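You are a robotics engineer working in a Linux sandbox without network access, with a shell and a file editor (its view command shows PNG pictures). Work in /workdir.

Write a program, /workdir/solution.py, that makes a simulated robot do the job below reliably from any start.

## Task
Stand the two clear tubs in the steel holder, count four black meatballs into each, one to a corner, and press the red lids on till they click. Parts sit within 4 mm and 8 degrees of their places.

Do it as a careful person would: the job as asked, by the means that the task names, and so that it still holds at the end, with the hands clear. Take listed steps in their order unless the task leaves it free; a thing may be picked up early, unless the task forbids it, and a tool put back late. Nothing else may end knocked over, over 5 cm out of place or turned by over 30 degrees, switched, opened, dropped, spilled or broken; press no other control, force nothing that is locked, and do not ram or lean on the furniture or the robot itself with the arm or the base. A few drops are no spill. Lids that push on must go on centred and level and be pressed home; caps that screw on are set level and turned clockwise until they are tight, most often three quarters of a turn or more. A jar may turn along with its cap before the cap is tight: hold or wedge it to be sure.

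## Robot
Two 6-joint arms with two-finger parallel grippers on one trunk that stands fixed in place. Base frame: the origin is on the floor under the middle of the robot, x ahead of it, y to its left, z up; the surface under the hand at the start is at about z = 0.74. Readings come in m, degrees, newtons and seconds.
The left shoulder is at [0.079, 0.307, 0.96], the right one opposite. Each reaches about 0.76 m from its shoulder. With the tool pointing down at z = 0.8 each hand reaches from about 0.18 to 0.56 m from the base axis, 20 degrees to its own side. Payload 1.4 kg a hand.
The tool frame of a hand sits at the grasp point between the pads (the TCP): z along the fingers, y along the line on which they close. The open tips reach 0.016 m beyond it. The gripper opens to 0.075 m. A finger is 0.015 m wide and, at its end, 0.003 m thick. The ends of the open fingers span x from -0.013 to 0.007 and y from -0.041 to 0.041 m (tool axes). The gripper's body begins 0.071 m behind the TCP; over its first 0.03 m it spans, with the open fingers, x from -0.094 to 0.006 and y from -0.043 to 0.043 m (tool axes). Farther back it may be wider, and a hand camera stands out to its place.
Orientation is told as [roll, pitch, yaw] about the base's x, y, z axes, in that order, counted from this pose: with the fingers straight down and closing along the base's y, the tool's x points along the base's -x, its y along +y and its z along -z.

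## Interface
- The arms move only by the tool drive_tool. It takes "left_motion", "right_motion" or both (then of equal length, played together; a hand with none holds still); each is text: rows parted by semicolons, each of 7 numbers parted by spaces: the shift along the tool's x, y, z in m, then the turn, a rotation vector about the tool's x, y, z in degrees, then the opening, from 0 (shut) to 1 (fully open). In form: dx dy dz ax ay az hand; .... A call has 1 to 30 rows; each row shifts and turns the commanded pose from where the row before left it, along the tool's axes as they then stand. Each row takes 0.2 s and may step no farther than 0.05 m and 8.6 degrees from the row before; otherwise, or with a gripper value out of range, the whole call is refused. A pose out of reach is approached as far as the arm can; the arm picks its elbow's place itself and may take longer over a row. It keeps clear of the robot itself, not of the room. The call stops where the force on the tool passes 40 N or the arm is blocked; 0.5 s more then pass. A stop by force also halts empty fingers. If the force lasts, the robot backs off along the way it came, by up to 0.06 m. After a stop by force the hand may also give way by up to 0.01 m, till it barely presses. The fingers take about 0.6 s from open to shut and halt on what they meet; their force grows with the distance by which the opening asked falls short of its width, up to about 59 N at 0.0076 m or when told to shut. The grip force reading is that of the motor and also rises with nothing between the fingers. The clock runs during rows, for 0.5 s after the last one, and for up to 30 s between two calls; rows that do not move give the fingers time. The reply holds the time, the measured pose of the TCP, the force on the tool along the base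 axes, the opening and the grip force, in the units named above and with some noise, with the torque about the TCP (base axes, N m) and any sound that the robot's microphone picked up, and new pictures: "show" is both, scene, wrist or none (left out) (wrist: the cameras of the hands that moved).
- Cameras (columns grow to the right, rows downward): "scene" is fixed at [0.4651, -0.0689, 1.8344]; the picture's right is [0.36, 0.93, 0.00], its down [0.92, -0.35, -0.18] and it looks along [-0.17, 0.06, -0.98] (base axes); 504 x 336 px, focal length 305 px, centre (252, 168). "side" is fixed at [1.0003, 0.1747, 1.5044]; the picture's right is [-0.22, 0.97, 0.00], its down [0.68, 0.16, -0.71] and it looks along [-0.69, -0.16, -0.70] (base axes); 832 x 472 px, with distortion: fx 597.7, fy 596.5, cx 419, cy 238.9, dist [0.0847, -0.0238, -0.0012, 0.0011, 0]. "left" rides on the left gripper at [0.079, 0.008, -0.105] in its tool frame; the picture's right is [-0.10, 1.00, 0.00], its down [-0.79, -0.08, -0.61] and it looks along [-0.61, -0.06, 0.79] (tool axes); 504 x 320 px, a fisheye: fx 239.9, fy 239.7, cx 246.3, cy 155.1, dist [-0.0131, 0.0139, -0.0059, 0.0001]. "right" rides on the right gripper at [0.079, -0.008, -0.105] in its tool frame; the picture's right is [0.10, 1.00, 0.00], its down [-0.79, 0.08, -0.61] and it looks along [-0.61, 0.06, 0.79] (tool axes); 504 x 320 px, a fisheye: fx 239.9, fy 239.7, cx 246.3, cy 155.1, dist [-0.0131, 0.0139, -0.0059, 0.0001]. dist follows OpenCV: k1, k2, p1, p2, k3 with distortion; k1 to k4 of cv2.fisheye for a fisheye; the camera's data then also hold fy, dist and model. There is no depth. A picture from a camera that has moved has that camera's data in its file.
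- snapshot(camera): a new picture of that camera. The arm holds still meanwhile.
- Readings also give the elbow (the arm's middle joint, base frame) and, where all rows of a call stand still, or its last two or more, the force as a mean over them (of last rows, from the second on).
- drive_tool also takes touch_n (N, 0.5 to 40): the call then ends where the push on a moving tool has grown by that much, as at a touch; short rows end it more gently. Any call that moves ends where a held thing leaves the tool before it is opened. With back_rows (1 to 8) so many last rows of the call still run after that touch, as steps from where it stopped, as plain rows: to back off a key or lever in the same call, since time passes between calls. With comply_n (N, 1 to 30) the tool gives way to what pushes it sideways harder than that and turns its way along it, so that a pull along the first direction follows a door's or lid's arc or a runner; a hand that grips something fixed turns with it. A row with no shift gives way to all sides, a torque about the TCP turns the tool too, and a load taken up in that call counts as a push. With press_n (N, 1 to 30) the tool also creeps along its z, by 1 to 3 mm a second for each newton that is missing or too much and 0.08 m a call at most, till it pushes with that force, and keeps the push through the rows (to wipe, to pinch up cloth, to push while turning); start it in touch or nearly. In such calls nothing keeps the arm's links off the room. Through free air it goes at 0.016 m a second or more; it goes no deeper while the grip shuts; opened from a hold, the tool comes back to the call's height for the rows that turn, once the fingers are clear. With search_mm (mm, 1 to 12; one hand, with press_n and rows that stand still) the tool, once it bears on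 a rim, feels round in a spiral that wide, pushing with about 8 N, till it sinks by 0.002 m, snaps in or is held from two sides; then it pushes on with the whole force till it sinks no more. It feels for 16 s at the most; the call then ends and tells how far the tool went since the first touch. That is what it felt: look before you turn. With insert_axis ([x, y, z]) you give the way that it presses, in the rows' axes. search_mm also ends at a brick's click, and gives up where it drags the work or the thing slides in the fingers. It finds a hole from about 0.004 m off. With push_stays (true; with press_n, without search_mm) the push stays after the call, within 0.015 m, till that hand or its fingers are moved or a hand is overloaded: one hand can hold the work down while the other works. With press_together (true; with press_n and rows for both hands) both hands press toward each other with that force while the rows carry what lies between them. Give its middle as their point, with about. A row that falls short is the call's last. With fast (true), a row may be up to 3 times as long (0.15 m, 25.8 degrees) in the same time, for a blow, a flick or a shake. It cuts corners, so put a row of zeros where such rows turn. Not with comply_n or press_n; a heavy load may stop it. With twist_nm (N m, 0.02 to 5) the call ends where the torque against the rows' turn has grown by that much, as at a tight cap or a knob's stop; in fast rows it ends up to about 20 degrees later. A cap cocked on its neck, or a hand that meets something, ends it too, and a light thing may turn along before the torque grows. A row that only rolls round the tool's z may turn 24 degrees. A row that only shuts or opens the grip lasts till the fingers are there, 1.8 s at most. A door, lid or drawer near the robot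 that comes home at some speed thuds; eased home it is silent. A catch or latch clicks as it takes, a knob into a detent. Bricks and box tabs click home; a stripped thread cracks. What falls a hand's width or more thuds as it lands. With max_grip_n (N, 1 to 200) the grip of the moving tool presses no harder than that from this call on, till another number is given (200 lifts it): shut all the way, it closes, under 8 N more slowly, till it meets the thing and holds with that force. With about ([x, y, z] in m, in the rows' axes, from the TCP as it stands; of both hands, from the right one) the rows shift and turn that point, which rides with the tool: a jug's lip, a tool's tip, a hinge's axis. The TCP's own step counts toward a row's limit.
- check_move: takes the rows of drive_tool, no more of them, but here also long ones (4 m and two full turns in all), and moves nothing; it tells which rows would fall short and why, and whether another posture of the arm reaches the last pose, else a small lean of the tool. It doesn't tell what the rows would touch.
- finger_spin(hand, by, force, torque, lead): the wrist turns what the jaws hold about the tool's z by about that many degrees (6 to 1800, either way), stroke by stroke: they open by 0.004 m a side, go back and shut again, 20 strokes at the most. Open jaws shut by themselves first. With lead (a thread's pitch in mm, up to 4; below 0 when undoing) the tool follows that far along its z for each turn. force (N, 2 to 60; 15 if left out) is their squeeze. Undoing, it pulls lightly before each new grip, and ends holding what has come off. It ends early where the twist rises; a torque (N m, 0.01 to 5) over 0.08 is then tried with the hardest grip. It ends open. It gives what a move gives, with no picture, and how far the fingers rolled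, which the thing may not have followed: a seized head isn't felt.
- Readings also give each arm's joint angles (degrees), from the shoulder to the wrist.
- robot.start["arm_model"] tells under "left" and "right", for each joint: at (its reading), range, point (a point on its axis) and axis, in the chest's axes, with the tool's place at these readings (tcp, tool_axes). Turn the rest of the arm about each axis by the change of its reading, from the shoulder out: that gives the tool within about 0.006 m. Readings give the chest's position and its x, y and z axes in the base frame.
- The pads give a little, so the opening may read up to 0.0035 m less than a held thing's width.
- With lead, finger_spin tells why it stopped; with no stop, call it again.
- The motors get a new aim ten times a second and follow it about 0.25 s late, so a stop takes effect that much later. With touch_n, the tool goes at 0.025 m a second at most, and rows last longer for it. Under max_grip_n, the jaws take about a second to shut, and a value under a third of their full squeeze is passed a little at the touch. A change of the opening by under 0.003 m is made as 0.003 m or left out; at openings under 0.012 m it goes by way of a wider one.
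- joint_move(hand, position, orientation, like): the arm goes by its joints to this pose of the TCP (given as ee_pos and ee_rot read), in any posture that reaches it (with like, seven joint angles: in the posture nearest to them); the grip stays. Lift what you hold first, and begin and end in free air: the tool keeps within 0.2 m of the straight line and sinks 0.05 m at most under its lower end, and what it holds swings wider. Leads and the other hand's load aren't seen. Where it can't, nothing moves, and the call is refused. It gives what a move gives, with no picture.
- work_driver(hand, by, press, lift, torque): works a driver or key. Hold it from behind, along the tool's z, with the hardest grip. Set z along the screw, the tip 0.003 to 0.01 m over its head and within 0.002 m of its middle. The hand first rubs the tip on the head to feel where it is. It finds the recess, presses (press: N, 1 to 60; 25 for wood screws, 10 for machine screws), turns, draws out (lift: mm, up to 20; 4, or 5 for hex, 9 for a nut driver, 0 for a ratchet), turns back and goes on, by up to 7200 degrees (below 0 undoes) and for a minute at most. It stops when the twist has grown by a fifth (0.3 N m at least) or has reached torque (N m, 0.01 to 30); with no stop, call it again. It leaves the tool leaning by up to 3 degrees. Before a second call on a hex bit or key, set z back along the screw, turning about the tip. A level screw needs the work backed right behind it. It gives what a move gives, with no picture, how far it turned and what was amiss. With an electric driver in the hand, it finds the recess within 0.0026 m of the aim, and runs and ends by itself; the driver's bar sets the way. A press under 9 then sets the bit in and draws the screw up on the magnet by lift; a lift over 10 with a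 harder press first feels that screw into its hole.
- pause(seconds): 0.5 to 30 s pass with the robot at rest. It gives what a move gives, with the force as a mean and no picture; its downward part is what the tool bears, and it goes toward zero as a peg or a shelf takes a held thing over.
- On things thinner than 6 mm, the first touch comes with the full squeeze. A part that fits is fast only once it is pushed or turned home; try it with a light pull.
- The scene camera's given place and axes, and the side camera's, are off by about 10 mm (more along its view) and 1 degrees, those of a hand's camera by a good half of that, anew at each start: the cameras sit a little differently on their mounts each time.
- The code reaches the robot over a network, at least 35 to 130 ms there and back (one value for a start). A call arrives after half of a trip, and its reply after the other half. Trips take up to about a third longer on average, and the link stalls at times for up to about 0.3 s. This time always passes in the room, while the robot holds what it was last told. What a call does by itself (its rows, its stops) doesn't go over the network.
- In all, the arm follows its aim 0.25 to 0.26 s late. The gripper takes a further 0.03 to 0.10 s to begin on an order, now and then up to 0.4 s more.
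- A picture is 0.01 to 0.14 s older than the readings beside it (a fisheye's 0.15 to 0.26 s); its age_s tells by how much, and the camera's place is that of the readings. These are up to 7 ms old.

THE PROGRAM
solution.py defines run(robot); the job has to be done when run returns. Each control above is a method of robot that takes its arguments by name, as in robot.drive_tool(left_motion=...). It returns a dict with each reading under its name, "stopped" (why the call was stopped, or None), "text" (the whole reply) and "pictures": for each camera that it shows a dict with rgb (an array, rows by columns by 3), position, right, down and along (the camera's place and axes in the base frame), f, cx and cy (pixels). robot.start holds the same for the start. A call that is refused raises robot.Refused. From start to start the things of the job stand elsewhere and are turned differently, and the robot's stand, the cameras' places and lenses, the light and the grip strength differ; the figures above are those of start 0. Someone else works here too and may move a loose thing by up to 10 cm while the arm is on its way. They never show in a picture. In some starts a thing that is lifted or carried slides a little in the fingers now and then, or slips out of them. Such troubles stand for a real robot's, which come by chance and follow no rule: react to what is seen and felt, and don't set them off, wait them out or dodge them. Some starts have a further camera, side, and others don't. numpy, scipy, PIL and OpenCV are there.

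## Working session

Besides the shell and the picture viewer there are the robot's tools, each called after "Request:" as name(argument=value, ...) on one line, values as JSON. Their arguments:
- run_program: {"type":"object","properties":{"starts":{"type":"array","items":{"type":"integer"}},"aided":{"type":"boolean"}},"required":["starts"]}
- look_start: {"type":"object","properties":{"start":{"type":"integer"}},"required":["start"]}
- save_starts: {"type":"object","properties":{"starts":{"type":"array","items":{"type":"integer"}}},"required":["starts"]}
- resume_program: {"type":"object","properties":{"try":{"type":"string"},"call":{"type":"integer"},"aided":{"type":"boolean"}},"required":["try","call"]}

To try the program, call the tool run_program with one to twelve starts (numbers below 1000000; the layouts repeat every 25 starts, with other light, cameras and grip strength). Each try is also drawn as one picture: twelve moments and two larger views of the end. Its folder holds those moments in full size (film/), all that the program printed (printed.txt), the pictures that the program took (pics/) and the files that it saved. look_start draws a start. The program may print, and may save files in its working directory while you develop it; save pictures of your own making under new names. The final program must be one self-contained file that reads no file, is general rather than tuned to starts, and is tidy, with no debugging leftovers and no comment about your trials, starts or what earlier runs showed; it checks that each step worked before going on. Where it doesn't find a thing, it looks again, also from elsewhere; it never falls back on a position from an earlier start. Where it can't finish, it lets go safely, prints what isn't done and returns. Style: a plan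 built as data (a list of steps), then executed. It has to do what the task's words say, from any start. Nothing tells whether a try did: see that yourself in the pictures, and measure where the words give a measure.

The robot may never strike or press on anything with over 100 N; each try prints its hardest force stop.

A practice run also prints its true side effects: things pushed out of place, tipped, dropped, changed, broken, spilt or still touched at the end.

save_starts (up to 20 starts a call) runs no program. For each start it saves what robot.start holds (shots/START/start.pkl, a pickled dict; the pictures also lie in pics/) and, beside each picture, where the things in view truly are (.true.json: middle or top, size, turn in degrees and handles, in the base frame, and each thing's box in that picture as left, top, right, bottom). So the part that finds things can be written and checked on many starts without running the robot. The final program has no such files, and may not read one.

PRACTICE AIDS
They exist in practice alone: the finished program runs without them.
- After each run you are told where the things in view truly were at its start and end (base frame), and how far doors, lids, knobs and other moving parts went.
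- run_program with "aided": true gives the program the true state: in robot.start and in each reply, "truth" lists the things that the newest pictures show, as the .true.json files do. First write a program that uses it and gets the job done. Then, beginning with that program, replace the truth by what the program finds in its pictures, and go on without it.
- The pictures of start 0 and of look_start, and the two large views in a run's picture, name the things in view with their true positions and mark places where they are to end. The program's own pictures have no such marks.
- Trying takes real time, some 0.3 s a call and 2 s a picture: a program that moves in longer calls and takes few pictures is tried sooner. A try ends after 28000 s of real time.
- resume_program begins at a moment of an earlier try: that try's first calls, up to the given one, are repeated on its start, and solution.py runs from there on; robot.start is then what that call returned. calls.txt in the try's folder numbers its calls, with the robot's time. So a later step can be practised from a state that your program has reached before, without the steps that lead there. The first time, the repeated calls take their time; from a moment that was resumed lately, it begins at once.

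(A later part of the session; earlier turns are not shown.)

```bash
cd /workdir; cat src/30_view.py src/40_models.py
```

```text
# ---------------------------------------------------------------- pictures

class View:
    """One picture: its lens, the image channels that the fits use, and where the camera is believed to be."""

    def __init__(self, picture):
        self.focal = np.array([picture["f"], picture.get("fy", picture["f"])], float)
        self.centre = np.array([picture["cx"], picture["cy"]], float) - 0.5
        self.dist = np.array(picture.get("dist", np.zeros(5)), float)
        self.fisheye = picture.get("model") == "fisheye"
        self.told = pose(proper([picture["right"], picture["down"], picture["along"]]), picture["position"])
        self.pose = self.told
        self.doubt = spread(0.012, 0.02, 1.3, 1.3)
        rgb = np.asarray(picture["rgb"], np.float32)
        grey = rgb[(rgb.min(2) > 0.6 * rgb.max(2)) & (rgb.min(2) > 40) & (rgb.max(2) < 245)]
        cast = np.median(grey / grey.mean(1, keepdims=True), 0) if len(grey) else np.ones(3, np.float32)
        self.rgb = rgb / cast
        logs = np.log(self.rgb + 16)
        self.light, self.value = self.rgb.mean(2), self.rgb.max(2)
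        self.red = self.rgb[..., 0] - self.rgb[..., 1:].mean(2)
        self.tint = (logs[..., 0] + logs[..., 1]) / 2 - logs[..., 2]
        height, width = self.light.shape
        self.grid = np.stack(np.meshgrid(np.arange(width), np.arange(height)), -1).astype(float)
        self.lens = np.ones((height, width), np.float32)
        if self.fisheye:
            rim = cv2.blur(self.value, (3, 3)) < 9
            rim &= np.linalg.norm(self.grid - self.centre, axis=-1) > 0.9 * self.focal[0]
            self.lens[ndimage.binary_dilation(rim, iterations=5)] = 0
        self.free = self.lens

    @property
    def eye(self):
        return self.pose[:3, 3]

    def pixels(self, points):
        """Pixels of points given in the camera's frame."""
        xy, z, k = points[..., :2], points[..., 2:], self.dist
        if self.fisheye:
            radius = np.linalg.norm(xy, axis=-1, keepdims=True) + 1e-12
            angle = np.arctan2(radius, z)
            a2 = np.minimum(angle, 1.4) ** 2
            plane = xy / radius * angle * (1 + a2 * (k[0] + a2 * (k[1] + a2 * (k[2] + a2 * k[3]))))
        else:
            plane = xy / np.maximum(z, 1e-3)
            r2 = np.minimum((plane ** 2).sum(-1, keepdims=True), 1.5)
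            slant = plane @ k[[3, 2]]
            plane = plane * (1 + r2 * (k[0] + r2 * (k[1] + r2 * k[4])) + 2 * slant[..., None]) + r2 * k[[3, 2]]
        return plane * self.focal + self.centre

    def project(self, points):
        return self.pixels(apply(inverse(self.pose), points))

    def rays(self, pixels):
        """Unit rays through pixels, in the camera's frame."""
        def undistorted(uv):
            plane = (uv - self.centre) / self.focal
            if not self.fisheye:
                return unit(np.concatenate([plane, np.ones_like(plane[..., :1])], -1))
            angle = np.linalg.norm(plane, axis=-1, keepdims=True)
            return np.concatenate([unit(plane) * np.sin(angle), np.cos(angle)], -1)

        guess = pixels = np.asarray(pixels, float)
        for _ in range(4):
            guess = guess + pixels - self.pixels(undistorted(guess))
        return undistorted(guess)

    def on_plane(self, pixels, z):
        rays = self.rays(pixels) @ self.pose[:3, :3].T
        return self.eye + rays * (z - self.eye[2]) / np.minimum(rays[..., 2:], -1e-3)

    @staticmethod
    def sample(image, pixels):
        rows = np.asarray(pixels, np.float32).reshape(-1, 2)
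        padded = np.zeros((-(-len(rows) // 256) * 256, 2), np.float32)
        padded[:len(rows)] = np.clip(rows, -9, 9999)
        got = cv2.remap(image, padded.reshape(-1, 256, 2), None, cv2.INTER_LINEAR)
        return got.reshape(len(padded), -1)[:len(rows)].reshape(np.shape(pixels)[:-1] + image.shape[2:])

    def sees(self, points):
        return self.sample(self.free, self.project(points)) > 0.99


# ---------------------------------------------------------------- fitting edge models to a picture

# An edge runs from a to b. Its cue names how it shows; inside is a point on the side where the cue is high.
Edge = namedtuple("Edge", "a b cue inside weight", defaults=(None, 1.0))
Fit = namedtuple("Fit", "pose doubt info pull support count score")

# cue: image channel, profile, sign (0: either way round), the contrast that counts as half sure
CUES = {"step": ("light", "slope", 0, 0.10), "red": ("red", "slope", 1, 0.15), "dark": ("value", "slope", -1, 0.15),
        "tint": ("tint", "slope", 1, 0.02), "dim": ("light", "slope", 0, 0.04), "line": ("light", "ridge", 1, 0.03),
        "rib": ("tint", "ridge", 1, 0.008)}
PROFILE_STEP = 0.5


def ring(corners, cue, inside=None, weight=1.0):
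    return [Edge(a, b, cue, inside, weight) for a, b in zip(corners, np.roll(corners, -1, 0))]


def box_outline(low, high, eye, cue, weight=1.0):
    """The edges that make the silhouette of a box seen from eye."""
    ends, middle, edges = np.array([low, high], float), (np.array(low) + high) / 2, []
    facing = np.array([eye < ends[0], eye > ends[1]])
    for axis, i, j in itertools.product(range(3), (0, 1), (0, 1)):
        u, v = (axis + 1) % 3, (axis + 2) % 3
        if facing[i, u] != facing[j, v]:
            line = ends.copy()
            line[:, u], line[:, v] = ends[i, u], ends[j, v]
            edges.append(Edge(line[0], line[1], cue, middle, weight))
    return edges


def hidden(points, eye, boxes):
    """Which points lie behind any of the boxes (frame, low, high), seen from eye."""
    out = np.zeros(points.shape[:-1], bool)
    for frame, low, high in boxes:
        back = inverse(frame)
        start = apply(back, points)
        way = apply(back, eye) - start + 1e-12
        near, far = (np.add(low, 2e-4) - start) / way, (np.subtract(high, 2e-4) - start) / way
        leave = np.maximum(near, far).min(-1)
        out |= (np.minimum(near, far).max(-1) < leave) & (leave > 0)
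    return out


def cut_up(view, edges, seen, boxes, mask):
    """Cuts edges into pieces of some 14 pixels; returns the clear pieces' points and the edge of each."""
    pieces, owners = [], []
    for index, edge in enumerate(edges):
        line = view.pixels(apply(seen, np.linspace(edge.a, edge.b, 3)))
        length = min(np.linalg.norm(np.diff(line, axis=0), axis=1).sum(), 420)
        if length > 7:
            count = max(1, round(length / 14))
            along = np.linspace(2 / length, 1 - 2 / length, 7 * count).reshape(count, 7, 1)
            pieces.append(edge.a + along * (np.array(edge.b) - edge.a))
            owners += [index] * count
    if not pieces:
        return np.zeros((0, 7, 3)), np.zeros(0, int)
    pieces = np.concatenate(pieces)
    clear = view.sample(mask, view.pixels(apply(seen, pieces))) > 0.99
    clear &= ~hidden(pieces, inverse(seen)[:3, 3], boxes)
    keep = clear.all(1)
    return pieces[keep], np.array(owners)[keep]


def edge_peaks(view, edges, pieces, owners, seen, doubt, mask):
    """For each piece: how a small motion shifts it across itself, and where and how strongly its cue shows nearby."""
    uv = view.pixels(apply(seen, pieces))
    middle = pieces[:, 3]
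    normal = unit(uv[:, -1] - uv[:, 0]) @ np.array([[0, 1.0], [-1, 0]])
    inside = np.array([p if edges[o].inside is None else edges[o].inside for p, o in zip(middle, owners)])
    towards = view.pixels(apply(seen, middle + 0.05 * (inside - middle))) - uv[:, 3]
    normal *= np.where((towards * normal).sum(1) < 0, -1, 1)[:, None]
    motions = np.concatenate([np.broadcast_to(np.eye(3), (len(middle), 3, 3)), np.cross(np.eye(3), middle[:, None])], 1)
    moved = view.pixels(apply(seen, middle[:, None] + 1e-5 * motions)) - uv[:, 3:4]
    slope = (moved * normal[:, None]).sum(-1) / 1e-5
    reach = np.clip(3 * np.sqrt(np.einsum("ni,ij,nj->n", slope, doubt, slope)), 0, 28) + 2.5
    offsets = np.arange(-np.ceil(reach.max()) - 3, np.ceil(reach.max()) + 3.1, PROFILE_STEP)
    spots = uv[:, :, None] + offsets[:, None] * normal[:, None, None]
    usable = ndimage.minimum_filter1d(view.sample(mask, spots).min(1), 7, axis=1) > 0.5
    usable &= np.abs(offsets) <= reach[:, None]
    response = np.zeros(usable.shape)
    cues = np.array([edges[o].cue for o in owners])
    for cue in set(cues):
        channel, profile, sign, half = CUES[cue]
        across = view.sample(getattr(view, channel), spots[cues == cue]).mean(1)
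        if profile == "slope":
            found = 6.5 * ndimage.gaussian_filter1d(across, 1.5 if channel in ("light", "value") else 2.0, axis=1, order=1)
        else:
            found = ndimage.gaussian_filter1d(across, 1.2, axis=1) - ndimage.gaussian_filter1d(across, 5.0, axis=1)
        if channel != "tint":
            found /= ndimage.uniform_filter1d(view.sample(view.light, spots[cues == cue, 3]), 15, axis=1) + 25
        response[cues == cue] = (found * sign if sign else np.abs(found)) / half
    left, mid, right = response[:, :-2], response[:, 1:-1], response[:, 2:]
    height = np.where((mid > left) & (mid >= right) & usable[:, 1:-1], np.maximum(mid, 0), 0)
    where = offsets[1:-1] + PROFILE_STEP * (left - right) / np.minimum(2 * (left - 2 * mid + right), -1e-9)
    best = np.argsort(-height, axis=1)[:, :5]
    height, where = np.take_along_axis(height, best, 1), np.take_along_axis(where, best, 1)
    strength = height ** 2 / (1 + height ** 2) * (0.4 + 0.6 * height / (height[:, :1] + 1e-9))
    return slope, np.where(height > 0, where, 0), strength


def best_motion(slope, where, strength, weight, doubt, home, tries):
    """The likeliest small motion, by annealed soft matching from many starting points drawn from the prior."""
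    prior = np.linalg.inv(doubt)
    motion = home + np.random.default_rng(0).standard_normal((tries, 6)) @ np.linalg.cholesky(doubt).T
    motion[0] = 0
    outer = (slope[:, :, None] * slope[:, None]).reshape(-1, 36)
    for blur in (4.0, 3.0, 2.2, 1.6, 1.2, 0.9, 0.7, 0.7, 0.7)[0 if tries > 1 else 4:]:
        match = 12 * strength * np.exp(-0.5 * ((where - (motion @ slope.T)[..., None]) / blur) ** 2)
        total = match.sum(-1)
        share = match / (1 + total[..., None]) * weight[:, None] / blur ** 2
        info, pull = (share.sum(-1) @ outer).reshape(-1, 6, 6), (share * where).sum(-1) @ slope
        score = np.log1p(total) @ weight - 0.5 * np.einsum("si,ij,sj->s", motion - home, prior, motion - home)
        motion = np.linalg.solve(info + prior, (pull + prior @ home)[..., None])[..., 0]
    best = score.argmax()
    support = np.average(total[best] / (1 + total[best]), weights=weight)
    return motion[best], info[best], pull[best], support, score[best]


def fit_edges(view, model, seen, doubt, boxes=(), mask=None, tries=60):
    """Fits a rigid model to a picture.

    model(eye) lists its edges, seen is its guessed pose in the camera's frame and doubt the covariance of that
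    guess, in the model's axes. The result's info and pull are what the picture alone says of a motion from the guess.
    """
    mask = view.free if mask is None else mask
    now, window, fit = seen, doubt, Fit(seen, doubt, np.zeros((6, 6)), np.zeros(6), 0.0, 0, 0.0)
    for starts in (tries, tries // 4 + 1, 1):
        edges = model(inverse(now)[:3, 3])
        pieces, owners = cut_up(view, edges, now, boxes, mask)
        if len(pieces) < 3:
            break
        weight = np.array([edges[o].weight for o in owners])
        peaks = edge_peaks(view, edges, pieces, owners, now, window, mask)
        gone = six_of(inverse(seen) @ now)
        motion, info, pull, support, score = best_motion(*peaks, weight, doubt, -gone, starts)
        now = now @ nudge(motion)
        after = np.linalg.inv(np.linalg.inv(doubt) + info)
        window = after * 4 + window / 8
        fit = Fit(now, after, info, pull + info @ gone, support, len(pieces), score)
    return fit


# ---------------------------------------------------------------- what the things look like

def on_finger(points, side, opening):
    return (points + [0, opening / 2, 0]) * [1, side, 1]


def gripper_edges(hand, opening):
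    """The dark outline of the fingers. The rack sits on the finger at the robot's own side."""
    edges, outer = [], 1 if hand == "left" else -1
    for side in (1, -1):
        front, back = on_finger(FINGER_FRONT, side, opening), on_finger(FINGER_BACK, side, opening)
        inside = on_finger(np.array([-0.01, 0.008, -0.04]), side, opening)
        end = back[0] + (0.7 if side == outer else 1.0) * (back[1] - back[0])
        edges += [Edge(a, b, "dark", inside) for a, b in ((front[0], front[1]), (front[1], front[2]), (back[0], end))]
    if opening > 0.06:
        rack = on_finger(RACK, outer, opening)
        edges.append(Edge(rack[0], rack[1], "dark", rack[0] - 0.01 * UP))
    return edges


def cover(view, mask, points, margin=2):
    """Clears the convex outline of points (camera frame) in mask."""
    hull = cv2.convexHull(np.clip(view.pixels(points), -2000, 2000).round().astype(np.int32))
    cv2.fillConvexPoly(mask, hull, 0)
    cv2.polylines(mask, [hull], True, 0, 2 * margin + 1)


def gripper_mask(view, mount, opening):
    mask, seen = view.lens.copy(), inverse(mount)
    for side in (1, -1):
        front = on_finger(FINGER_FRONT, side, opening)
        back = on_finger(FINGER_BACK[0] + np.outer([0, 0.5, 1.3], FINGER_BACK[1] - FINGER_BACK[0]), side, opening)
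        cover(view, mask, apply(seen, np.r_[front[:2], back[:2]]))
        cover(view, mask, apply(seen, np.r_[front[1:], back[1:]]))
    half = max(0.045, opening / 2 + 0.026)
    body = itertools.product((-0.094, 0.009), np.linspace(-half, half, 9), (-0.063, -0.1, -0.2))
    cover(view, mask, apply(seen, list(body)))
    return mask


def hand_spheres(opening, camera):
    """Spheres (x, y, z, radius) in tool axes that enclose the fingers, the gripper's body and its camera."""
    spheres = []
    for z in (0.0148, 0.011, 0.006, 0.0, -0.008, -0.018, -0.03, -0.042, -0.054):
        radius = np.interp(-z, -FINGER_FRONT[:, 2], FINGER_FRONT[:, 1]) / 2
        front, back = FINGER_FRONT[0, 0] - radius, np.interp(-z, -FINGER_BACK[:, 2], FINGER_BACK[:, 0]) + radius
        for x, side in itertools.product(np.linspace(front, back, int((front - back) / 0.014) + 3), (1, -1)):
            spheres.append((x, side * (opening / 2 + radius), z, radius))
    body = itertools.product(np.linspace(-0.079, -0.005, 4), np.linspace(-0.031, 0.031, 4))
    spheres += [(x, y, -0.082, 0.02) for x, y in body] + [(-0.045, 0, z, 0.042) for z in (-0.125, -0.165)]
    stalk = np.linspace([-0.005, 0, -0.145], camera + [0, 0, -0.015], 5)
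    return spheres + [(*point, 0.012) for point in stalk] + [(*(camera + [0.005, 0, -0.007]), 0.023)]


def slab(place, bottom, top, frame=np.eye(4)):
    x, y, half_x, half_y = place
    return frame, np.array([x - half_x, y - half_y, bottom]), np.array([x + half_x, y + half_y, top])


def fence(place, thickness, top, frame=np.eye(4)):
    """The four walls just inside a rectangle, as boxes."""
    x, y, half_x, half_y = place
    half = thickness / 2
    return [slab(wall, 0, top, frame) for side in (1, -1)
            for wall in ((x + side * (half_x - half), y, half, half_y), (x, y + side * (half_y - half), half_x, half))]


def holder_boxes(frame=np.eye(4)):
    boxes = [slab(PLATE, 0, PLATE_TOP, frame)]
    for x, y in POCKETS:
        boxes += fence((x, y, POCKET_OUTER, POCKET_OUTER), POCKET_OUTER - POCKET_INNER, POCKET_RIM, frame)
    return boxes


def walls(place, bottom, top, eye, outward=1):
    """Top and bottom edges of those of a rectangle's four walls whose face is turned to the eye."""
    edges = []
    for high, low in zip(ring(square(*place, top), "step"), ring(square(*place, bottom), "step", weight=0.6)):
        if outward * np.cross(unit(high.b - high.a), UP) @ unit(eye - high.a) > 0.08:
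            edges += [high, low]
    return edges


def moved(edges, frame):
    return [e._replace(a=apply(frame, e.a), b=apply(frame, e.b), inside=None if e.inside is None else apply(frame, e.inside))
            for e in edges]


def holder_edges(eye):
    edges = ring(square(*LABEL, PLATE_TOP), "red", np.array([*LABEL[:2], PLATE_TOP]), 2.0)
    edges += ring(square(*PLATE, PLATE_TOP), "step") + walls(PLATE, 0, PLATE_TOP, eye)[1::2]
    for (x, y), (half, outward) in itertools.product(POCKETS, ((POCKET_OUTER, 1), (POCKET_INNER, -1))):
        edges += walls((x, y, half, half), PLATE_TOP, POCKET_RIM, eye, outward)
    return edges


def station_edges(eye, holder=np.eye(4)):
    edges = moved(holder_edges(apply(inverse(holder), eye)), holder)
    for edge in ring(square(*TRAY, TRAY_RIM), "line", weight=0.5):
        corner = 0.018 * unit(edge.b - edge.a)
        edges.append(edge._replace(a=edge.a + corner, b=edge.b - corner))
    board = ring(square(*BOARD, 0), "step") + walls(BOARD, -BOARD_THICKNESS, 0, eye)[1::2]
    return edges + [edge._replace(weight=0.4) for edge in board]


def tub_edges(eye):
    """Each wall shows as a yellowish band between its top and bottom edge, the ribs as lines."""
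    edges, inner = [], TUB_HALF - TUB_WALL
    for quarter in range(4):
        side = flat(0, 0, 0, quarter * np.pi / 2)
        middle = np.array([TUB_HALF, 0, TUB_HEIGHT / 2])
        facing = unit(apply(inverse(side), eye) - middle)[0]
        lines = ((TUB_HALF, 0), (inner, TUB_HEIGHT)) if facing > 0 else ((TUB_HALF, TUB_HEIGHT), (inner, 0.001))
        for x, z in lines if abs(facing) > 0.1 else ():
            a, b = np.array([x, -x, z]), np.array([x, x, z])
            edges += moved([Edge(a, b, "tint", middle), Edge(a, b, "dim", None, 0.5)], side)
        if abs(facing) <= 0.1:
            edges += moved([Edge(middle + [0, -0.03, 0], middle + [0, 0.03, 0], "rib")], side)
        if quarter < 2:
            edges += moved([Edge(np.array([-0.03, 0, TUB_RIB]), np.array([0.03, 0, TUB_RIB]), "rib")], side)
    outline = box_outline([-TUB_HALF, -TUB_HALF, 0], [TUB_HALF, TUB_HALF, TUB_HEIGHT], eye, "tint")
    return edges + [edge for edge in outline if edge.a[2] != edge.b[2]]


def lid_edges(eye):
    return box_outline([-LID_HALF, -LID_HALF, 0], [LID_HALF, LID_HALF, LID_PLATE], eye, "red")


def across(ways):
    """Two unit vectors square to each of these directions."""
    first = unit(np.cross(ways, [0.6, 0.8, 0.01]))
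    return first, np.cross(unit(ways), first)


def ball_edges(eye):
    first, second = across(eye)
    angles = np.arange(10)[:, None] * np.pi / 5
    return ring(1.04 * BALL_RADIUS * (np.cos(angles) * first + np.sin(angles) * second), "dark", np.zeros(3))


EDGES = {"tub": tub_edges, "lid": lid_edges, "ball": ball_edges}
```

```bash
cd /workdir; cat src/50_find.py; cat dev/core.py
```

```text
# ---------------------------------------------------------------- finding things in a picture

def red_mask(view, level=0.35):
    return (view.red > level * view.light) & (view.red > 14) & (view.free > 0)


def label_ends(view, z):
    """The pixels at both ends of each red patch that has about the shape of the holder's label at height z."""
    patches, count = ndimage.label(ndimage.binary_closing(red_mask(view, 0.15), np.ones((3, 3))))
    found = []
    for index in np.flatnonzero(np.bincount(patches.ravel())[1:] > 25) + 1:
        spots = view.on_plane(view.grid[patches == index], z)
        corners = cv2.boxPoints(cv2.minAreaRect(spots[:, :2].astype(np.float32)))
        sides = np.linalg.norm(corners - np.roll(corners, -1, 0), axis=1)
        corners = np.roll(corners, -sides[:2].argmin(), 0)
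        if 0.7 < sides.max() / (2 * LABEL[2]) < 1.35 and 0.35 < sides.min() / (2 * LABEL[3]) < 1.9:
            found.append(view.project([[*corners[:2].mean(0), z], [*corners[2:].mean(0), z]]))
    return found


def pin_to_label(view, seen, doubt, ends):
    """The station's pose in the camera's frame, and its doubt, once the label's ends are known to lie at these pixels."""
    points = np.array([[LABEL[0] + side * LABEL[2], LABEL[1], PLATE_TOP] for side in (1, -1)])
    motion = np.zeros(6)
    for _ in range(4):
        uv = [view.pixels(apply(seen @ nudge(motion + 1e-5 * d), points)).ravel() for d in np.eye(7, 6, -1)]
        slope = (np.array(uv[1:]) - uv[0]).T / 1e-5
        gain = doubt @ slope.T @ np.linalg.inv(slope @ doubt @ slope.T + 2.5 ** 2 * np.eye(4))
        motion = gain @ (ends.ravel() - uv[0] + slope @ motion)
    return seen @ nudge(motion), doubt - gain @ slope @ doubt, motion @ np.linalg.solve(doubt, motion)


def mount_doubt(view):
    """How far off the station may be, as a small motion of its frame, for a fixed camera that is only roughly placed."""
    about = carry_over(view.pose)
    return about @ np.diag(np.square([0.008, 0.008, 0.02, 1.1 * DEG, 1.1 * DEG, 1.1 * DEG])) @ about.T


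def find_station(view):
    """The station's pose in the base frame and the fit that shows it, from a view whose pose is in the base frame."""
    top, best = TABLE_HEIGHT + BOARD_THICKNESS, (None, None)
    for ends in label_ends(view, top + PLATE_TOP):
        for pair in (ends, ends[::-1]):
            first, second = view.on_plane(pair, top + PLATE_TOP)
            guess = flat(*(first + second)[:2] / 2, top, np.arctan2(*(first - second)[1::-1])) @ flat(0, -LABEL[1], 0)
            back = carry_over(inverse(guess))
            doubt = back @ mount_doubt(view) @ back.T + spread(0.008, 0.001, 0.1, 5)
            seen, doubt, _ = pin_to_label(view, inverse(view.pose) @ guess, doubt, pair)
            fit = fit_edges(view, station_edges, seen, doubt, holder_boxes(), tries=150)
            if fit.count > 30 and fit.support > max(0.55, best[1].support if best[1] else 0):
                found = view.pose @ fit.pose
                best = flat(*view.on_plane(view.pixels(fit.pose[:3, 3]), top), yaw_of(found)), fit
    return best


def outside(place, points):
    """How far points lie outside a rectangle; below 0 inside."""
    over = np.abs(np.asarray(points)[..., :2] - place[:2]) - place[2:]
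    return np.linalg.norm(np.maximum(over, 0), axis=-1) + np.minimum(over.max(-1), 0)


def ground(points, overhang=0.0):
    """The height of what lies under these points: tray, board or table."""
    level = np.where(outside(TRAY, points) < 0, TRAY_FLOOR, 0.0)
    return np.where(outside(BOARD, points) < overhang, level, -BOARD_THICKNESS)


def field(step, yaw=0.0, z=0.0):
    """A square grid of points round the middle of the board; the first index runs along its own x."""
    ticks = np.arange(-WORK_RANGE, WORK_RANGE, step)
    return apply(flat(*BOARD[:2], z, yaw), np.stack(np.meshgrid(ticks, ticks, [0], indexing="ij"), -1)[:, :, 0])


def peaks(score, least):
    return np.argwhere((score == ndimage.maximum_filter(score, 5)) & (score > least))


def thin_out(found, distance):
    """The best of (score, pose) pairs, no two of them nearer than distance."""
    kept = []
    for score, where in sorted(found, key=lambda pair: -pair[0]):
        if all(np.linalg.norm(where[:2, 3] - other[:2, 3]) > distance for _, other in kept):
            kept.append((score, where))
    return kept


def ball_score(view, centres):
    """How well a dark, olive disc of a ball's size shows at each of these points, up to 1."""
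    local = apply(inverse(view.pose), centres)
    middle = view.pixels(local)[..., None, :]
    first, second = (view.pixels(local + BALL_RADIUS * way)[..., None, :] - middle for way in across(local))
    angles = np.arange(14)[:, None] * np.pi / 7
    spokes = np.cos(angles) * first + np.sin(angles) * second
    channels = cv2.GaussianBlur(np.dstack([np.log(view.value + 8), view.tint, view.red / (view.light + 15)]), (0, 0), 0.6)
    core, inner, outer = (view.sample(channels, middle + share * spokes) for share in (0.4, 0.72, 1.27))
    clear = view.sample(view.free, middle + 1.27 * spokes) > 0.99
    contrast = np.tanh((outer[..., 0] - np.maximum(inner[..., 0], np.median(core[..., 0], -1)[..., None])) / 0.35)
    outline = (contrast * clear).sum(-1) / np.maximum(clear.sum(-1), 10)
    olive = np.median(np.concatenate([core[..., 1], inner[..., 1]], -1), -1)
    uneven = np.abs(inner[..., 0] - np.median(core[..., 0], -1)[..., None]).mean(-1)
    return outline - np.clip(12 * (BW[0] - olive), 0, 0.5) - np.maximum(core[..., 2].mean(-1) - 0.2, 0) - BW[1] * np.maximum(uneven - 0.1, 0)


BW = [0.04, 1.0]


def find_balls(view, near=None, within=0.05):
    """(score, pose) of what looks like a ball lying on the tray, the board or the table."""
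    spots = field(0.003)
    spots[..., 2] = ground(spots, 0.006) + BALL_REST
    wanted = view.sees(spots)
    if near is not None:
        wanted &= np.linalg.norm(spots[..., :2] - near[:2], axis=-1) < within
    score, found = np.zeros(wanted.shape), []
    score[wanted] = ball_score(view, spots[wanted]) if wanted.any() else 0
    fine = np.stack(np.meshgrid(*[np.arange(-3, 3.1, 0.5) / 1000] * 2, [0]), -1).reshape(-1, 3)
    for i, j in peaks(score, 0.4):
        scores = ball_score(view, spots[i, j] + fine)
        share = np.exp((scores - scores.max()) / 0.03)
        found.append((scores.max(), pose(None, spots[i, j] + share @ fine / share.sum())))
    return thin_out(found, 0.02)


def line_sums(image, axis, length):
    return ndimage.uniform_filter1d(image, length, axis=1 - axis)


def tub_score(view, yaw, step):
    """How much each point of the turned field looks like the middle of an upright tub turned by yaw."""
    half, length, total = round(TUB_HALF / step), int(0.052 / step) | 1, 0
    layers, plain = [], view.free * (cv2.dilate(red_mask(view, 0.25).astype(np.float32), np.ones((5, 5))) == 0)
    for z in (0.001, TUB_HEIGHT):
        pixels = view.project(field(step, yaw, z))
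        both = cv2.GaussianBlur(np.dstack([view.tint, np.log(view.light + 16)]), (0, 0), 0.7)
        layers.append((view.sample(both, pixels), view.sample(plain, pixels) > 0.99))
    ways = unit(field(step, yaw) - view.eye) @ turn([0, 0, yaw])
    for axis in (0, 1):
        slopes = []
        for image, clear in layers:
            clear = ndimage.minimum_filter1d(clear, 5, axis=axis)
            slope = ndimage.gaussian_filter1d(image, 0.8, axis=axis, order=1) / TUB_SLOPE
            slope = np.tanh(slope) * clear[..., None] / (1 + (slope[..., 1:] / TW[5]) ** 2)
            slopes.append(line_sums(slope, axis, length))
        for side in (1, -1):
            low, high = (np.roll(side * slope, -side * half, axis) for slope in slopes)
            far = np.tanh(np.roll(side * ways[..., axis], -side * half, axis) / 0.1)
            outer, inner = (np.where(far[..., None] > 0, a, b) for a, b in ((high, low), (low, high)))
            total = total - outer[..., 0] + TW[0] * np.abs(far) * inner[..., 0] + TW[1] * np.abs(outer[..., 1]) + TW[2] * np.abs(far * inner[..., 1])
        image, clear = layers[0]
        rib = -ndimage.gaussian_filter1d(image, 1.0, axis=axis, order=2) / TUB_RIDGE
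        rib = line_sums(np.tanh(rib) / (1 + (rib[..., 1:] / TW[5] / 1.5) ** 2) * ndimage.minimum_filter1d(clear, 5, axis=axis)[..., None], axis, length)
        total = total + TW[3] * rib[..., 0] + TW[4] * np.abs(rib[..., 1])
    return total / 8


TUB_SLOPE, TUB_RIDGE, TW = np.array([0.003, 0.006]), np.array([0.0015, 0.003]), [0.6, 0.5, 0.3, 1.0, 1.0, 12]


def lid_score(view, yaw, step):
    """How much each point of the turned field looks like the middle of a lid turned by yaw."""
    pixels = view.project(field(step, yaw, LID_PLATE))
    red = view.sample(red_mask(view).astype(np.float32), pixels)
    plain = view.sample(view.free, pixels) - red
    sizes = [int((2 * LID_HALF + more) / step) | 1 for more in (-0.004, 0.006, 0.02)]
    inside, near, far = (cv2.boxFilter(plain, -1, (size, size), normalize=False) for size in sizes)
    ringed = (far - near) / (sizes[2] ** 2 - sizes[1] ** 2)
    return cv2.blur(red, (sizes[0], sizes[0])) * (0.4 + 0.6 * ringed) - 2 * inside / sizes[0] ** 2


def find_squares(views, score, least, step=0.002):
    """(score, pose) of the places and turns at which the score, summed over the views, peaks."""
    found = []
    for yaw in np.arange(0, 90, 6) * DEG:
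        total, spots = sum(score(view, yaw, step) for view in views), field(step, yaw)
        found += [(total[i, j], flat(*spots[i, j], yaw)) for i, j in peaks(total, max(least, 0.45 * total.max()))]
    return thin_out(sorted(found, key=lambda pair: -pair[0])[:400], 0.04)


import glob as _g, pickle, sys
for _f in sorted(_g.glob('/workdir/src/[0-9]*.py')): exec(compile(open(_f).read(),_f,'exec'))
import geo, data
from geo import save, load
np.set_printoptions(precision=2,suppress=True,linewidth=200)
U=np.array([1e3,1e3,1e3,57.3,57.3,57.3])
def tool_of(r,h): return geo.tool(r,h)
def overlay(view,edges,seen,s=2,im=None,col=(0,255,0),gamma=1):
    if im is None: im=cv2.resize((255*(view.rgb/255)**gamma).astype(np.uint8),None,fx=s,fy=s,interpolation=cv2.INTER_CUBIC)
    for e in edges:
        uv=view.pixels(apply(seen,np.linspace(e.a,e.b,max(3,int(np.linalg.norm(np.subtract(e.a,e.b))/.006)))))
        for u in np.clip(uv,-50,2000): cv2.circle(im,(int(((u[0]+.5)*s-.5)*16),int(((u[1]+.5)*s-.5)*16)),12,col,-1,cv2.LINE_AA,4)
    return im
def bundle(items,make,par,psig,iters=5,tries=20):
    """items: dict(view,seen,doubt,boxes,mask,...); make(par,item,eye)->edges"""
    par0=par.copy()
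    for it in range(iters):
        H=np.diag(1/psig**2); g=(par0-par)/psig**2; sup=[]; rs=[]; G={}
        for I in items:
            v=I['view']; m=I.get('mask',v.free); bx=I['boxes'](par) if 'boxes' in I else ()
            f=fit_edges(v,lambda eye:make(par,I,eye),I['seen'],I['doubt'],bx,m,tries); I['fit']=f
            if f.count<6 or f.support<I.get('min',.3): continue
            sup.append(f.support)
            eye=inverse(f.pose)[:3,3]; E=make(par,I,eye); pc,ow=cut_up(v,E,f.pose,bx,m)
            J,wh,st=edge_peaks(v,E,pc,ow,f.pose,np.eye(6)*1e-12,m)
            bl=1.5 if it<iters-2 else .8
            mt=12*st*np.exp(-.5*(wh/bl)**2); sh=mt/(1+mt.sum(1,keepdims=True)); w=sh.sum(1)/.5*np.array([E[o].weight for o in ow]); r=(sh*wh).sum(1)/(sh.sum(1)+1e-9); rs.append(r[w>.8])
            fr=np.array([np.linalg.norm(p[3]-E[o].a)/np.linalg.norm(np.subtract(E[o].b,E[o].a)) for p,o in zip(pc,ow)])
            K=np.zeros((len(ow),len(par)))
            for k in range(len(par)):
                q=par.copy();q[k]+=1e-5; E2=make(q,I,eye)
                if len(E2)!=len(E): continue
                d=np.array([E2[o].a+t*np.subtract(E2[o].b,E2[o].a) for o,t in zip(ow,fr)])-pc[:,3]
                K[:,k]=(J[:,:3]*d).sum(1)/1e-5
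            r=r+J@six_of(inverse(I['seen'])@f.pose)
            Z=G.setdefault(I.get('group',id(I)),[np.linalg.inv(I['doubt']),0,0])
            Z[0]=Z[0]+J.T@(J*w[:,None]); Z[1]=Z[1]+J.T@(K*w[:,None]); Z[2]=Z[2]+J.T@(w*r)
            H+=K.T@(K*w[:,None]); g+=K.T@(w*r)
        for A,B,a in G.values(): H-=B.T@np.linalg.solve(A,B); g-=B.T@np.linalg.solve(A,a)
        par=par+np.linalg.solve(H,g)
        print(it,len(sup),'support %.2f'%np.mean(sup),'rms %.2f'%np.concatenate(rs).std())
    return par,np.sqrt(np.diag(np.linalg.inv(H)))
def cached():
    out=pickle.load(open('/workdir/dev/views.pkl','rb'))
    for I in out:
        v=I['view']=View(I['pic']); v.pose=I['pose']; v.doubt=spread(.0007,.0007,.2,.2); v.free=gripper_mask(v,I['mount'],I['opening'])
    return out
def crop(view,at,half=.06,size=400,im=None,s=1,stretch=False):
    c=view.project(np.array(at)); r=int(half*view.focal[0]/np.linalg.norm(view.eye-at)*1.15)
    im=view.rgb if im is None else im; k=size/(2*r*s)
    M=np.array([[k,0,size/2-k*((c[0]+.5)*s-.5)],[0,k,size/2-k*((c[1]+.5)*s-.5)]]); o=cv2.warpAffine(im.astype(np.float32),M,(size,size),flags=cv2.INTER_CUBIC)
    if stretch: lo,hi=np.percentile(o[o>0],[25,99]) if (o>0).any() else (0,1); o=(o-lo)/(hi-lo)*200+30
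    return np.clip(o,0,255).astype(np.uint8)
def fixed(cam=None):
    out=[I for I in pickle.load(open('/workdir/dev/fixed.pkl','rb')) if cam in(None,I['cam'])]
    for I in out: v=I['view']=View(I['pic']); v.pose=I['pose']; v.doubt=spread(.0015,.001,.2,.2); v.free=I['free'].astype(np.float32)
    return out
```

```bash
cd /workdir; cat src/60_arm.py; cat dev/xhead.py
```

```text
# ---------------------------------------------------------------- the arms

JOINTS = [0, 1, 3, 4, 5, 6]                     # the third of the seven readings is a dummy
ROW_SHIFT, ROW_TURN, MOST_ROWS = 0.048, 8.3 * DEG, 30
PLAY = 0.2 * DEG                                # half the slack between a motor and its link
# A joint trails its command by its droop and its friction, and creeps no finer than in steps of its slip.
DROOP = np.radians([0, -0.32, -0.2, -0.05, 0, 0])
FRICTION = np.radians([0.33, 1.53, 1.03, 1.12, 0.88, 0.85])
FRICTION_BY_LOAD = np.radians([0, 0.11, 0.15, 0, 0, 0])
SLIP = np.radians([0.22, 0.5, 0.45, 0.35, 0.25, 0.35])
STIFFNESS = np.array([80.0, 80, 80, 10, 10, 10])    # N m a radian


class Chain:
    """The nominal kinematics of an arm, in the base frame, for many sets of joint angles at once."""

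    def __init__(self, model, chest):
        self.zero = np.radians(model["at"])[JOINTS]
        self.low, self.high = np.radians(model["range"])[JOINTS].T
        self.points = apply(chest, model["point"])[JOINTS]
        self.axes = unit(np.array(model["axis"])[JOINTS] @ chest[:3, :3].T)
        self.tool = chest @ pose(proper(model["tool_axes"]), model["tcp"])
        upper, fore = unit(np.diff(self.points[1:4], axis=0))
        self.low[2] = max(self.low[2], self.zero[2] - np.arccos(upper @ fore) + 8 * DEG)    # never quite stretched

    def forward(self, angles):
        """Tool poses, Jacobians (shift of the TCP, turn) and points on the joint axes."""
        change = np.atleast_2d(angles) - self.zero
        link = np.tile(np.eye(4), (len(change), 1, 1))
        axes, points = np.zeros((2, len(change), 6, 3))
        for j, (axis, point) in enumerate(zip(self.axes, self.points)):
            axes[:, j], points[:, j] = link[:, :3, :3] @ axis, link[:, :3, :3] @ point + link[:, :3, 3]
            skew, angle = np.cross(np.eye(3), axis), change[:, j, None, None]
            step = np.tile(np.eye(4), (len(change), 1, 1))
            step[:, :3, :3] += np.sin(angle) * skew + (1 - np.cos(angle)) * (skew @ skew)
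            step[:, :3, 3] = point - step[:, :3, :3] @ point
            link = link @ step
        tools = link @ self.tool
        slopes = np.concatenate([np.cross(axes, tools[:, None, :3, 3] - points), axes], 2).transpose(0, 2, 1)
        return tools, slopes, points

    def seed(self, goals):
        """Joint angles near those that reach the goals with the elbow up."""
        wrist = goals[:, :3, 3] - 0.045 * goals[:, :3, 0] - 0.17 * goals[:, :3, 2] - self.points[0]
        bearing = np.arctan2(wrist[:, 1], wrist[:, 0])
        angles = np.tile(np.radians([0.0, 40, 75, 55, 90, 0]), (len(goals), 1))
        angles[:, 0] = bearing * self.axes[0, 2]
        tools, slopes, _ = self.forward(angles)
        lacking = np.cross(tools[:, :3, 1], goals[:, :3, 1])
        angles[:, 5] = np.arctan2((lacking * slopes[:, 3:, 5]).sum(1), (tools[:, :3, 1] * goals[:, :3, 1]).sum(1))
        return angles

    def solve(self, goals, angles=None):
        """Joint angles for the goals, and whether each is met."""
        angles = self.seed(goals) if angles is None else np.tile(angles, (len(goals), 1))
        for _ in range(25):
            tools, slopes, _ = self.forward(angles)
            error = np.c_[goals[:, :3, 3] - tools[:, :3, 3],
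                          Rotation.from_matrix(goals[:, :3, :3] @ tools[:, :3, :3].transpose(0, 2, 1)).as_rotvec()]
            if np.abs(error).max() < 1e-5:
                break
            back = slopes.transpose(0, 2, 1)
            step = np.linalg.solve(back @ slopes + 2e-5 * np.eye(6), back @ error[..., None])[..., 0]
            angles = angles + step / np.maximum(1, np.abs(step).max(1, keepdims=True) / 0.35)
            angles[:, 2] = np.maximum(angles[:, 2], self.low[2])
        return angles, np.abs(error).max(1) < 1e-3

    def weight_torques(self, angles):
        """Roughly what the arm's own weight loads each joint with, in N m."""
        tools, slopes, points = self.forward(angles)
        masses = ((1, points[:, 1:3].mean(1), 14.0), (2, points[:, 2:4].mean(1), 10.0), (3, points[:, 4], 5.0),
                  (5, (tools @ [-0.04, 0, -0.11, 1])[:, :3], 9.0))
        torques = np.zeros((len(tools), 6))
        for last, centre, weight in masses:
            moment = np.cross(centre[:, None] - points, -weight * UP)
            torques[:, :last + 1] += (moment * slopes[:, 3:].transpose(0, 2, 1)).sum(-1)[:, :last + 1]
        return torques - [0, 9.0, 4.8, 0.4, 0, 0]


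class Arm:
    """One arm. It learns from its camera where it truly is, and leads its joints against their friction.

    Poses are those of the real fingers, in the station frame. The learnt errors are, for each joint, an offset,
    a share of slack and a give under weight, and last a shift and turn of the station itself.
    """

    def __init__(self, robot, hand):
        self.robot, self.hand = robot, hand
        start = robot.start
        self.chain = Chain(start["arm_model"][hand], pose(proper(start["chest axes"]), start["chest position"]))
        self.station, self.local = np.eye(4), np.eye(4)
        self.errors = np.r_[np.zeros(6), -PLAY * np.array([1, 0.2, 0, 1, 1, 1]), np.zeros(10)]
        self.error_doubt = np.diag(np.square(np.r_[
            np.array([1.2, 2, 2, 2.5, 1.5, 3.5]) * DEG, np.full(6, 0.07 * DEG),
            np.array([0, 0.12, 0.25, 0.8, 1.5, 0]) * DEG, 0.018, 0.018, 0.004, 1.5 * DEG]))
        self.slack, self.more_friction = np.zeros(6), np.zeros(6)
        self.read(start)
        self.command, self.command_doubt = self.angles, np.full(6, (0.15 * DEG) ** 2)
        self.grip = self.opening / FULL_OPENING
        self.mount = inverse(self.told) @ View(start["pictures"][hand]).told
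        self.held = None

    def read(self, reply):
        self.reply = reply
        rot = Rotation.from_euler("xyz", reply[self.hand + "_ee_rot"], degrees=True).as_matrix() @ TOOL_DOWN
        self.told = pose(rot, reply[self.hand + "_ee_pos"])
        coarse = np.radians(reply[self.hand + "_joint angles"])[JOINTS]
        tools, slopes, _ = self.chain.forward(coarse)
        slope = slopes[0, :3]
        gain = slope.T @ np.linalg.inv(slope @ slope.T + 0.01 * np.eye(3))
        self.angles = coarse + gain @ (self.told[:3, 3] - tools[0, :3, 3])
        self.opening = reply[self.hand + "_gripper_width"]
        self.force = self.station[:3, :3].T @ reply[self.hand + "_wrist_force"]

    # ---- where the hand truly is

    def frame(self):
        """The base frame as seen from the station."""
        return self.local @ flat(*self.errors[18:]) @ inverse(self.station)

    def bend(self, angles, slack):
        """How far the links stand from their motors' readings."""
        return self.errors[:6] + self.errors[6:12] * slack + self.errors[12:18] * self.chain.weight_torques(angles)[0]

    def links(self):
        return self.angles + self.bend(self.angles, self.slack)

    def tools(self, links):
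        return self.frame() @ self.chain.forward(links)[0]

    @property
    def pose(self):
        return self.tools(self.links())[0]

    def slopes(self):
        """How each joint shifts and turns the TCP, along the station's axes."""
        return np.kron(np.eye(2), self.frame()[:3, :3]) @ self.chain.forward(self.links())[1][0]

    def reach(self, goals, near=None):
        """Link angles for the goals, and how far each stays inside the joints' ranges (below 0: out of reach)."""
        links, met = self.chain.solve(inverse(self.frame()) @ np.array(goals).reshape(-1, 4, 4), near)
        motors = links - self.errors[:6]
        room = np.minimum(motors - self.chain.low, self.chain.high - motors).min(1)
        return links, np.where(met, room, -1.0)

    def spheres(self, links, opening, load=()):
        """Centres and radii of spheres that enclose the forearm, the hand and its load, in each of these postures."""
        tools, _, points = self.chain.forward(links)
        hand = np.array([*hand_spheres(opening, self.mount[:3, 3]), *load])
        forearm = np.linspace(points[:, 2], points[:, 3], 6, axis=1)
        centres = np.concatenate([hand[:, :3] @ tools[:, :3, :3].transpose(0, 2, 1) + tools[:, None, :3, 3],
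                                  forearm, points[:, 4:5]], 1)
        return apply(self.frame(), centres), np.r_[hand[:, 3], np.full(7, 0.05)]

    def view(self):
        """What the hand's camera shows now, placed by the arm's readings."""
        if self.hand not in self.reply["pictures"]:
            self.send([], 1, show="wrist")
        view = View(self.reply["pictures"][self.hand])
        view.free = gripper_mask(view, self.mount, self.opening)
        self.local = np.eye(4)
        joints = carry_over(pose(None, self.pose[:3, 3]))
        stray = joints @ spread(0.0011, 0.0009, 0.28, 0.22) @ joints.T
        joints = joints @ self.slopes()
        self.error_slopes = np.c_[joints, joints * self.slack, joints * self.chain.weight_torques(self.angles),
                                  np.eye(6)[:, [0, 1, 2, 5]]]
        view.pose = self.pose @ self.mount
        view.doubt = self.error_slopes @ self.error_doubt @ self.error_slopes.T + stray
        return view

    def learn_place(self, view, fit):
        """Corrects the newest view, and what is known of the arm, by a fit of the station's edges."""
        info, wrong = fit.info / 2, six_of(inverse(view.pose @ fit.pose))
        gain = self.error_doubt @ self.error_slopes.T @ np.linalg.solve(np.eye(6) + info @ view.doubt, info)
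        self.errors = self.errors + gain @ wrong
        self.error_doubt = self.error_doubt - gain @ self.error_slopes @ self.error_doubt
        view.pose, view.doubt = inverse(fit.pose), 2 * fit.doubt
        self.local = view.pose @ inverse(self.pose @ self.mount)

    def find_mount(self):
        """Finds how the camera really sits on the hand from the outline of the fingers at two openings."""
        seen, to_tool = inverse(self.mount), carry_over(self.mount)
        doubt = to_tool @ spread(0.004, 0.0075, 0.4, 0.4) @ to_tool.T
        info, pull, found = np.linalg.inv(doubt), np.zeros(6), 0
        for opening in (0.03, FULL_OPENING):
            self.set_fingers(opening, show="wrist")
            view = self.view()
            fit = fit_edges(view, lambda eye: gripper_edges(self.hand, self.opening), seen, doubt, mask=view.lens)
            if fit.support > 0.6:
                info, pull, found = info + fit.info, pull + fit.pull, found + 1
        if found == 2:
            self.mount = inverse(seen @ nudge(np.linalg.solve(info, pull)))
        return found == 2

    # ---- moving

    def friction(self, angles):
        return FRICTION + self.more_friction + FRICTION_BY_LOAD * self.chain.weight_torques(angles)[0]

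    def send(self, commands, still=0, **options):
        """Drives through the commanded joint angles, then stands for some rows; tells why it stopped, if it did."""
        commands = np.clip(np.reshape(commands, (-1, 6)), self.chain.low - 2 * DEG, self.chain.high)
        rows, tools = [], self.chain.forward([self.command, *commands])[0]
        for before, after in zip(tools, tools[1:]):
            step = six_of(inverse(before) @ after)
            parts = int(max(np.linalg.norm(step[:3]) / ROW_SHIFT, np.linalg.norm(step[3:]) / ROW_TURN)) + 1
            for k in range(parts):
                rows.append(np.r_[turn(-step[3:] * k / parts) @ step[:3], step[3:] / DEG] / parts)
        rows += [np.zeros(6)] * still
        for first in range(0, len(rows), MOST_ROWS):
            text = "; ".join(" ".join(f"{v:.6f}" for v in (*row, self.grip)) for row in rows[first:first + MOST_ROWS])
            now = {key: value for key, value in options.items() if key != "show" or first + MOST_ROWS >= len(rows)}
            self.read(self.robot.drive_tool(**{self.hand + "_motion": text}, **now))
            if self.reply["stopped"]:
                break
        if len(commands):
            self.command = commands[-1]
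            if self.reply["stopped"]:
                self.command, self.command_doubt = self.angles + DROOP, np.full(6, (2 * DEG) ** 2)
        return self.reply["stopped"]

    def follow(self, path, free=True, show=False):
        """Takes the links through the given angles, one set a row. Moves through free air teach it the friction."""
        start, friction = self.angles, self.friction(self.angles)
        heading = np.clip((self.command - start - DROOP) / friction, -0.75, 0.75)
        last, slack, commands, run = self.links(), self.slack, [], np.zeros(6)
        for links in path:
            moving = np.abs(links - last) > 0.03 * DEG
            way = np.where(moving, np.sign(links - last), heading)
            run = np.where(way * heading > 0, run, 0) + np.abs(links - last) * moving
            slack, last = np.where(moving, way, slack), np.where(moving, links, last)
            if not commands and np.abs(way - heading).max() > 0.5:
                commands.append(start + DROOP + 0.85 * friction * way)
            heading = way
            commands.append(last - self.bend(last, slack) + DROOP + self.friction(last) * way)
        stuck = (run > 0) & (np.abs(commands[-1] - self.command) < 0.15 * DEG) & (heading * (self.command - start - DROOP) > friction)
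        commands[-1] = np.where(stuck, self.command + 0.15 * DEG * heading, commands[-1])
        stopped = self.send(commands, 2 if show else 1, **({"show": "wrist"} if show else {}))
        self.slack = np.where(run > 1.0 * DEG, slack, np.clip(self.slack + (self.angles - start) / PLAY, -1, 1))
        if free and not stopped and np.linalg.norm(self.force) < 9:
            self.learn_lag(heading, run > 0, np.abs(self.angles - start) > SLIP)
        return stopped

    def learn_lag(self, heading, driven, moved):
        """A joint that has just moved trails its command by its friction; what is left over is an error of belief."""
        extra = self.command - self.angles - DROOP - self.friction(self.angles) * heading
        extra = np.where(driven & (moved | (extra * heading > 1.5 * SLIP)), extra, 0)
        doubt = self.command_doubt + (0.1 * SLIP) ** 2 + np.maximum(np.abs(extra) - 1.0 * DEG, 0) ** 2 * 4
        gain = np.where(extra != 0, doubt / (doubt + (0.55 * SLIP) ** 2), 0)
        self.command, self.command_doubt = self.command - gain * extra, doubt * (1 - gain)
        self.more_friction = np.clip(self.more_friction + 0.08 * (1 - gain) * extra * heading, -0.25 * FRICTION, 0.25 * FRICTION)

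    def line(self, start, goal, speed):
        """Link angles, one set a row, that take the hand straight from the posture start to the pose goal."""
        origin = self.tools(start)[0]
        shift, rotation = goal[:3, 3] - origin[:3, 3], turn_of(goal[:3, :3] @ origin[:3, :3].T)
        shares = eased(max(np.linalg.norm(shift) / speed, np.linalg.norm(rotation) / (25 * DEG)))
        return self.reach([pose(turn(s * rotation) @ origin[:3, :3], origin[:3, 3] + s * shift) for s in shares], start)[0]

    def arc(self, start, end):
        """Link angles, one set a row, that take all joints evenly from one posture to another."""
        tools = self.tools(np.linspace(start, end, 9))
        steps = np.array([six_of(inverse(a) @ b) for a, b in zip(tools, tools[1:])])
        shift, rotation = np.linalg.norm(steps.reshape(-1, 2, 3), axis=2).sum(0)
        return start + np.outer(eased(max(shift / 0.18, rotation / (36 * DEG))), end - start)

    def glide(self, goal, speed=0.08, **options):
        return self.follow(self.line(self.links(), goal, speed), **options)

    def miss(self, goal):
        """The shift and turn that would bring the hand to the goal, along the station's axes."""
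        now = self.pose
        return np.r_[goal[:3, 3] - now[:3, 3], turn_of(goal[:3, :3] @ now[:3, :3].T)]

    def trim(self, goal, within, tries=7):
        """Brings the hand within the six tolerances of the goal, stirring as few joints as will do; tells whether it is."""
        for left in range(tries, -1, -1):
            miss, slopes = self.miss(goal) / within, self.slopes() / within[:, None]
            if np.abs(miss).max() < 1 or not left:
                break
            choices = []
            for chosen in np.array(list(itertools.product((0, 1), repeat=6)))[1:]:
                part = slopes * chosen
                step = np.linalg.solve(part.T @ part + np.eye(6) * (0.3 / DEG) ** 2, part.T @ miss)
                least = SLIP - np.abs(self.errors[6:12] * (np.sign(step) - self.slack))
                step = np.sign(step) * np.maximum(np.abs(step), np.maximum(least, 0.05 * DEG)) * chosen
                choices.append((np.sum((miss - slopes @ step) ** 2) + np.sum((0.42 * SLIP * part) ** 2), step))
            step = min(choices, key=lambda choice: choice[0])[1]
            rows = 1 + int(np.abs(step).max() / (1.2 * DEG))
            if self.follow(np.linspace(self.links(), self.links() + step, rows + 1)[1:]):
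                return False
        return np.abs(miss).max() < 1

    def push(self, goal, force, rows=4):
        """Aims the soft joints so far past the goal that the hand, once held up there, pushes with this force."""
        links = self.reach(goal, self.links())[0][0]
        torques = self.slopes()[:3].T @ force
        aim = links - self.bend(links, self.slack) + DROOP + torques / STIFFNESS + self.friction(links) * np.tanh(torques / STIFFNESS / FRICTION)
        return self.send(np.linspace(self.command, aim, rows + 1)[1:], 2)

    def relax(self):
        """Takes all strain off the joints, so that the hand neither pushes nor springs when it lets go."""
        return self.send(np.linspace(self.command, self.angles + DROOP, 3)[1:])

    def set_fingers(self, opening, force=200, **options):
        self.grip = float(np.clip(opening / FULL_OPENING, 0, 1))
        self.send([], 2, max_grip_n=force, **options)


def eased(seconds):
    """The share of a move that is done after each row, gentle at its start and at its end."""
    rows = int(seconds / 0.2 + 1.8)
    speeds = np.minimum(1, np.minimum((np.arange(rows) + 1) / 1.5, (rows - np.arange(rows)) / 2.5))
    return np.cumsum(speeds) / speeds.sum()


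import pickle, traceback
LOG=[]; NOTES=[]; OUT=open('notes.txt','w')
U=np.array([1e3,1e3,1e3,57.3,57.3,57.3])
np.set_printoptions(precision=1,suppress=True,linewidth=200)
def note(*a): print('[%d]'%(len(LOG)-1),*a,file=OUT,flush=True)
class Rec:
    def __init__(s,r): s._r=r; s.start=r.start; s.Refused=r.Refused; s.truth={}; LOG.append(('start',{},r.start)); s.see(r.start)
    def see(s,r):
        if r.get('truth'): s.truth=r['truth']
    def __getattr__(s,n):
        def f(**k):
            r=getattr(s._r,n)(**k); LOG.append((n,k,r)); s.see(r)
            extra=[l for l in r.get('text','').split('\n') if not l.startswith(('left_','right_','clock','chest','left joints','right joints','taken'))]
            if extra or r.get('stopped'): note('   >>',r.get('stopped'),extra)
            return r
        return f
def dump(): pickle.dump(LOG,open('log.pkl','wb'))
```

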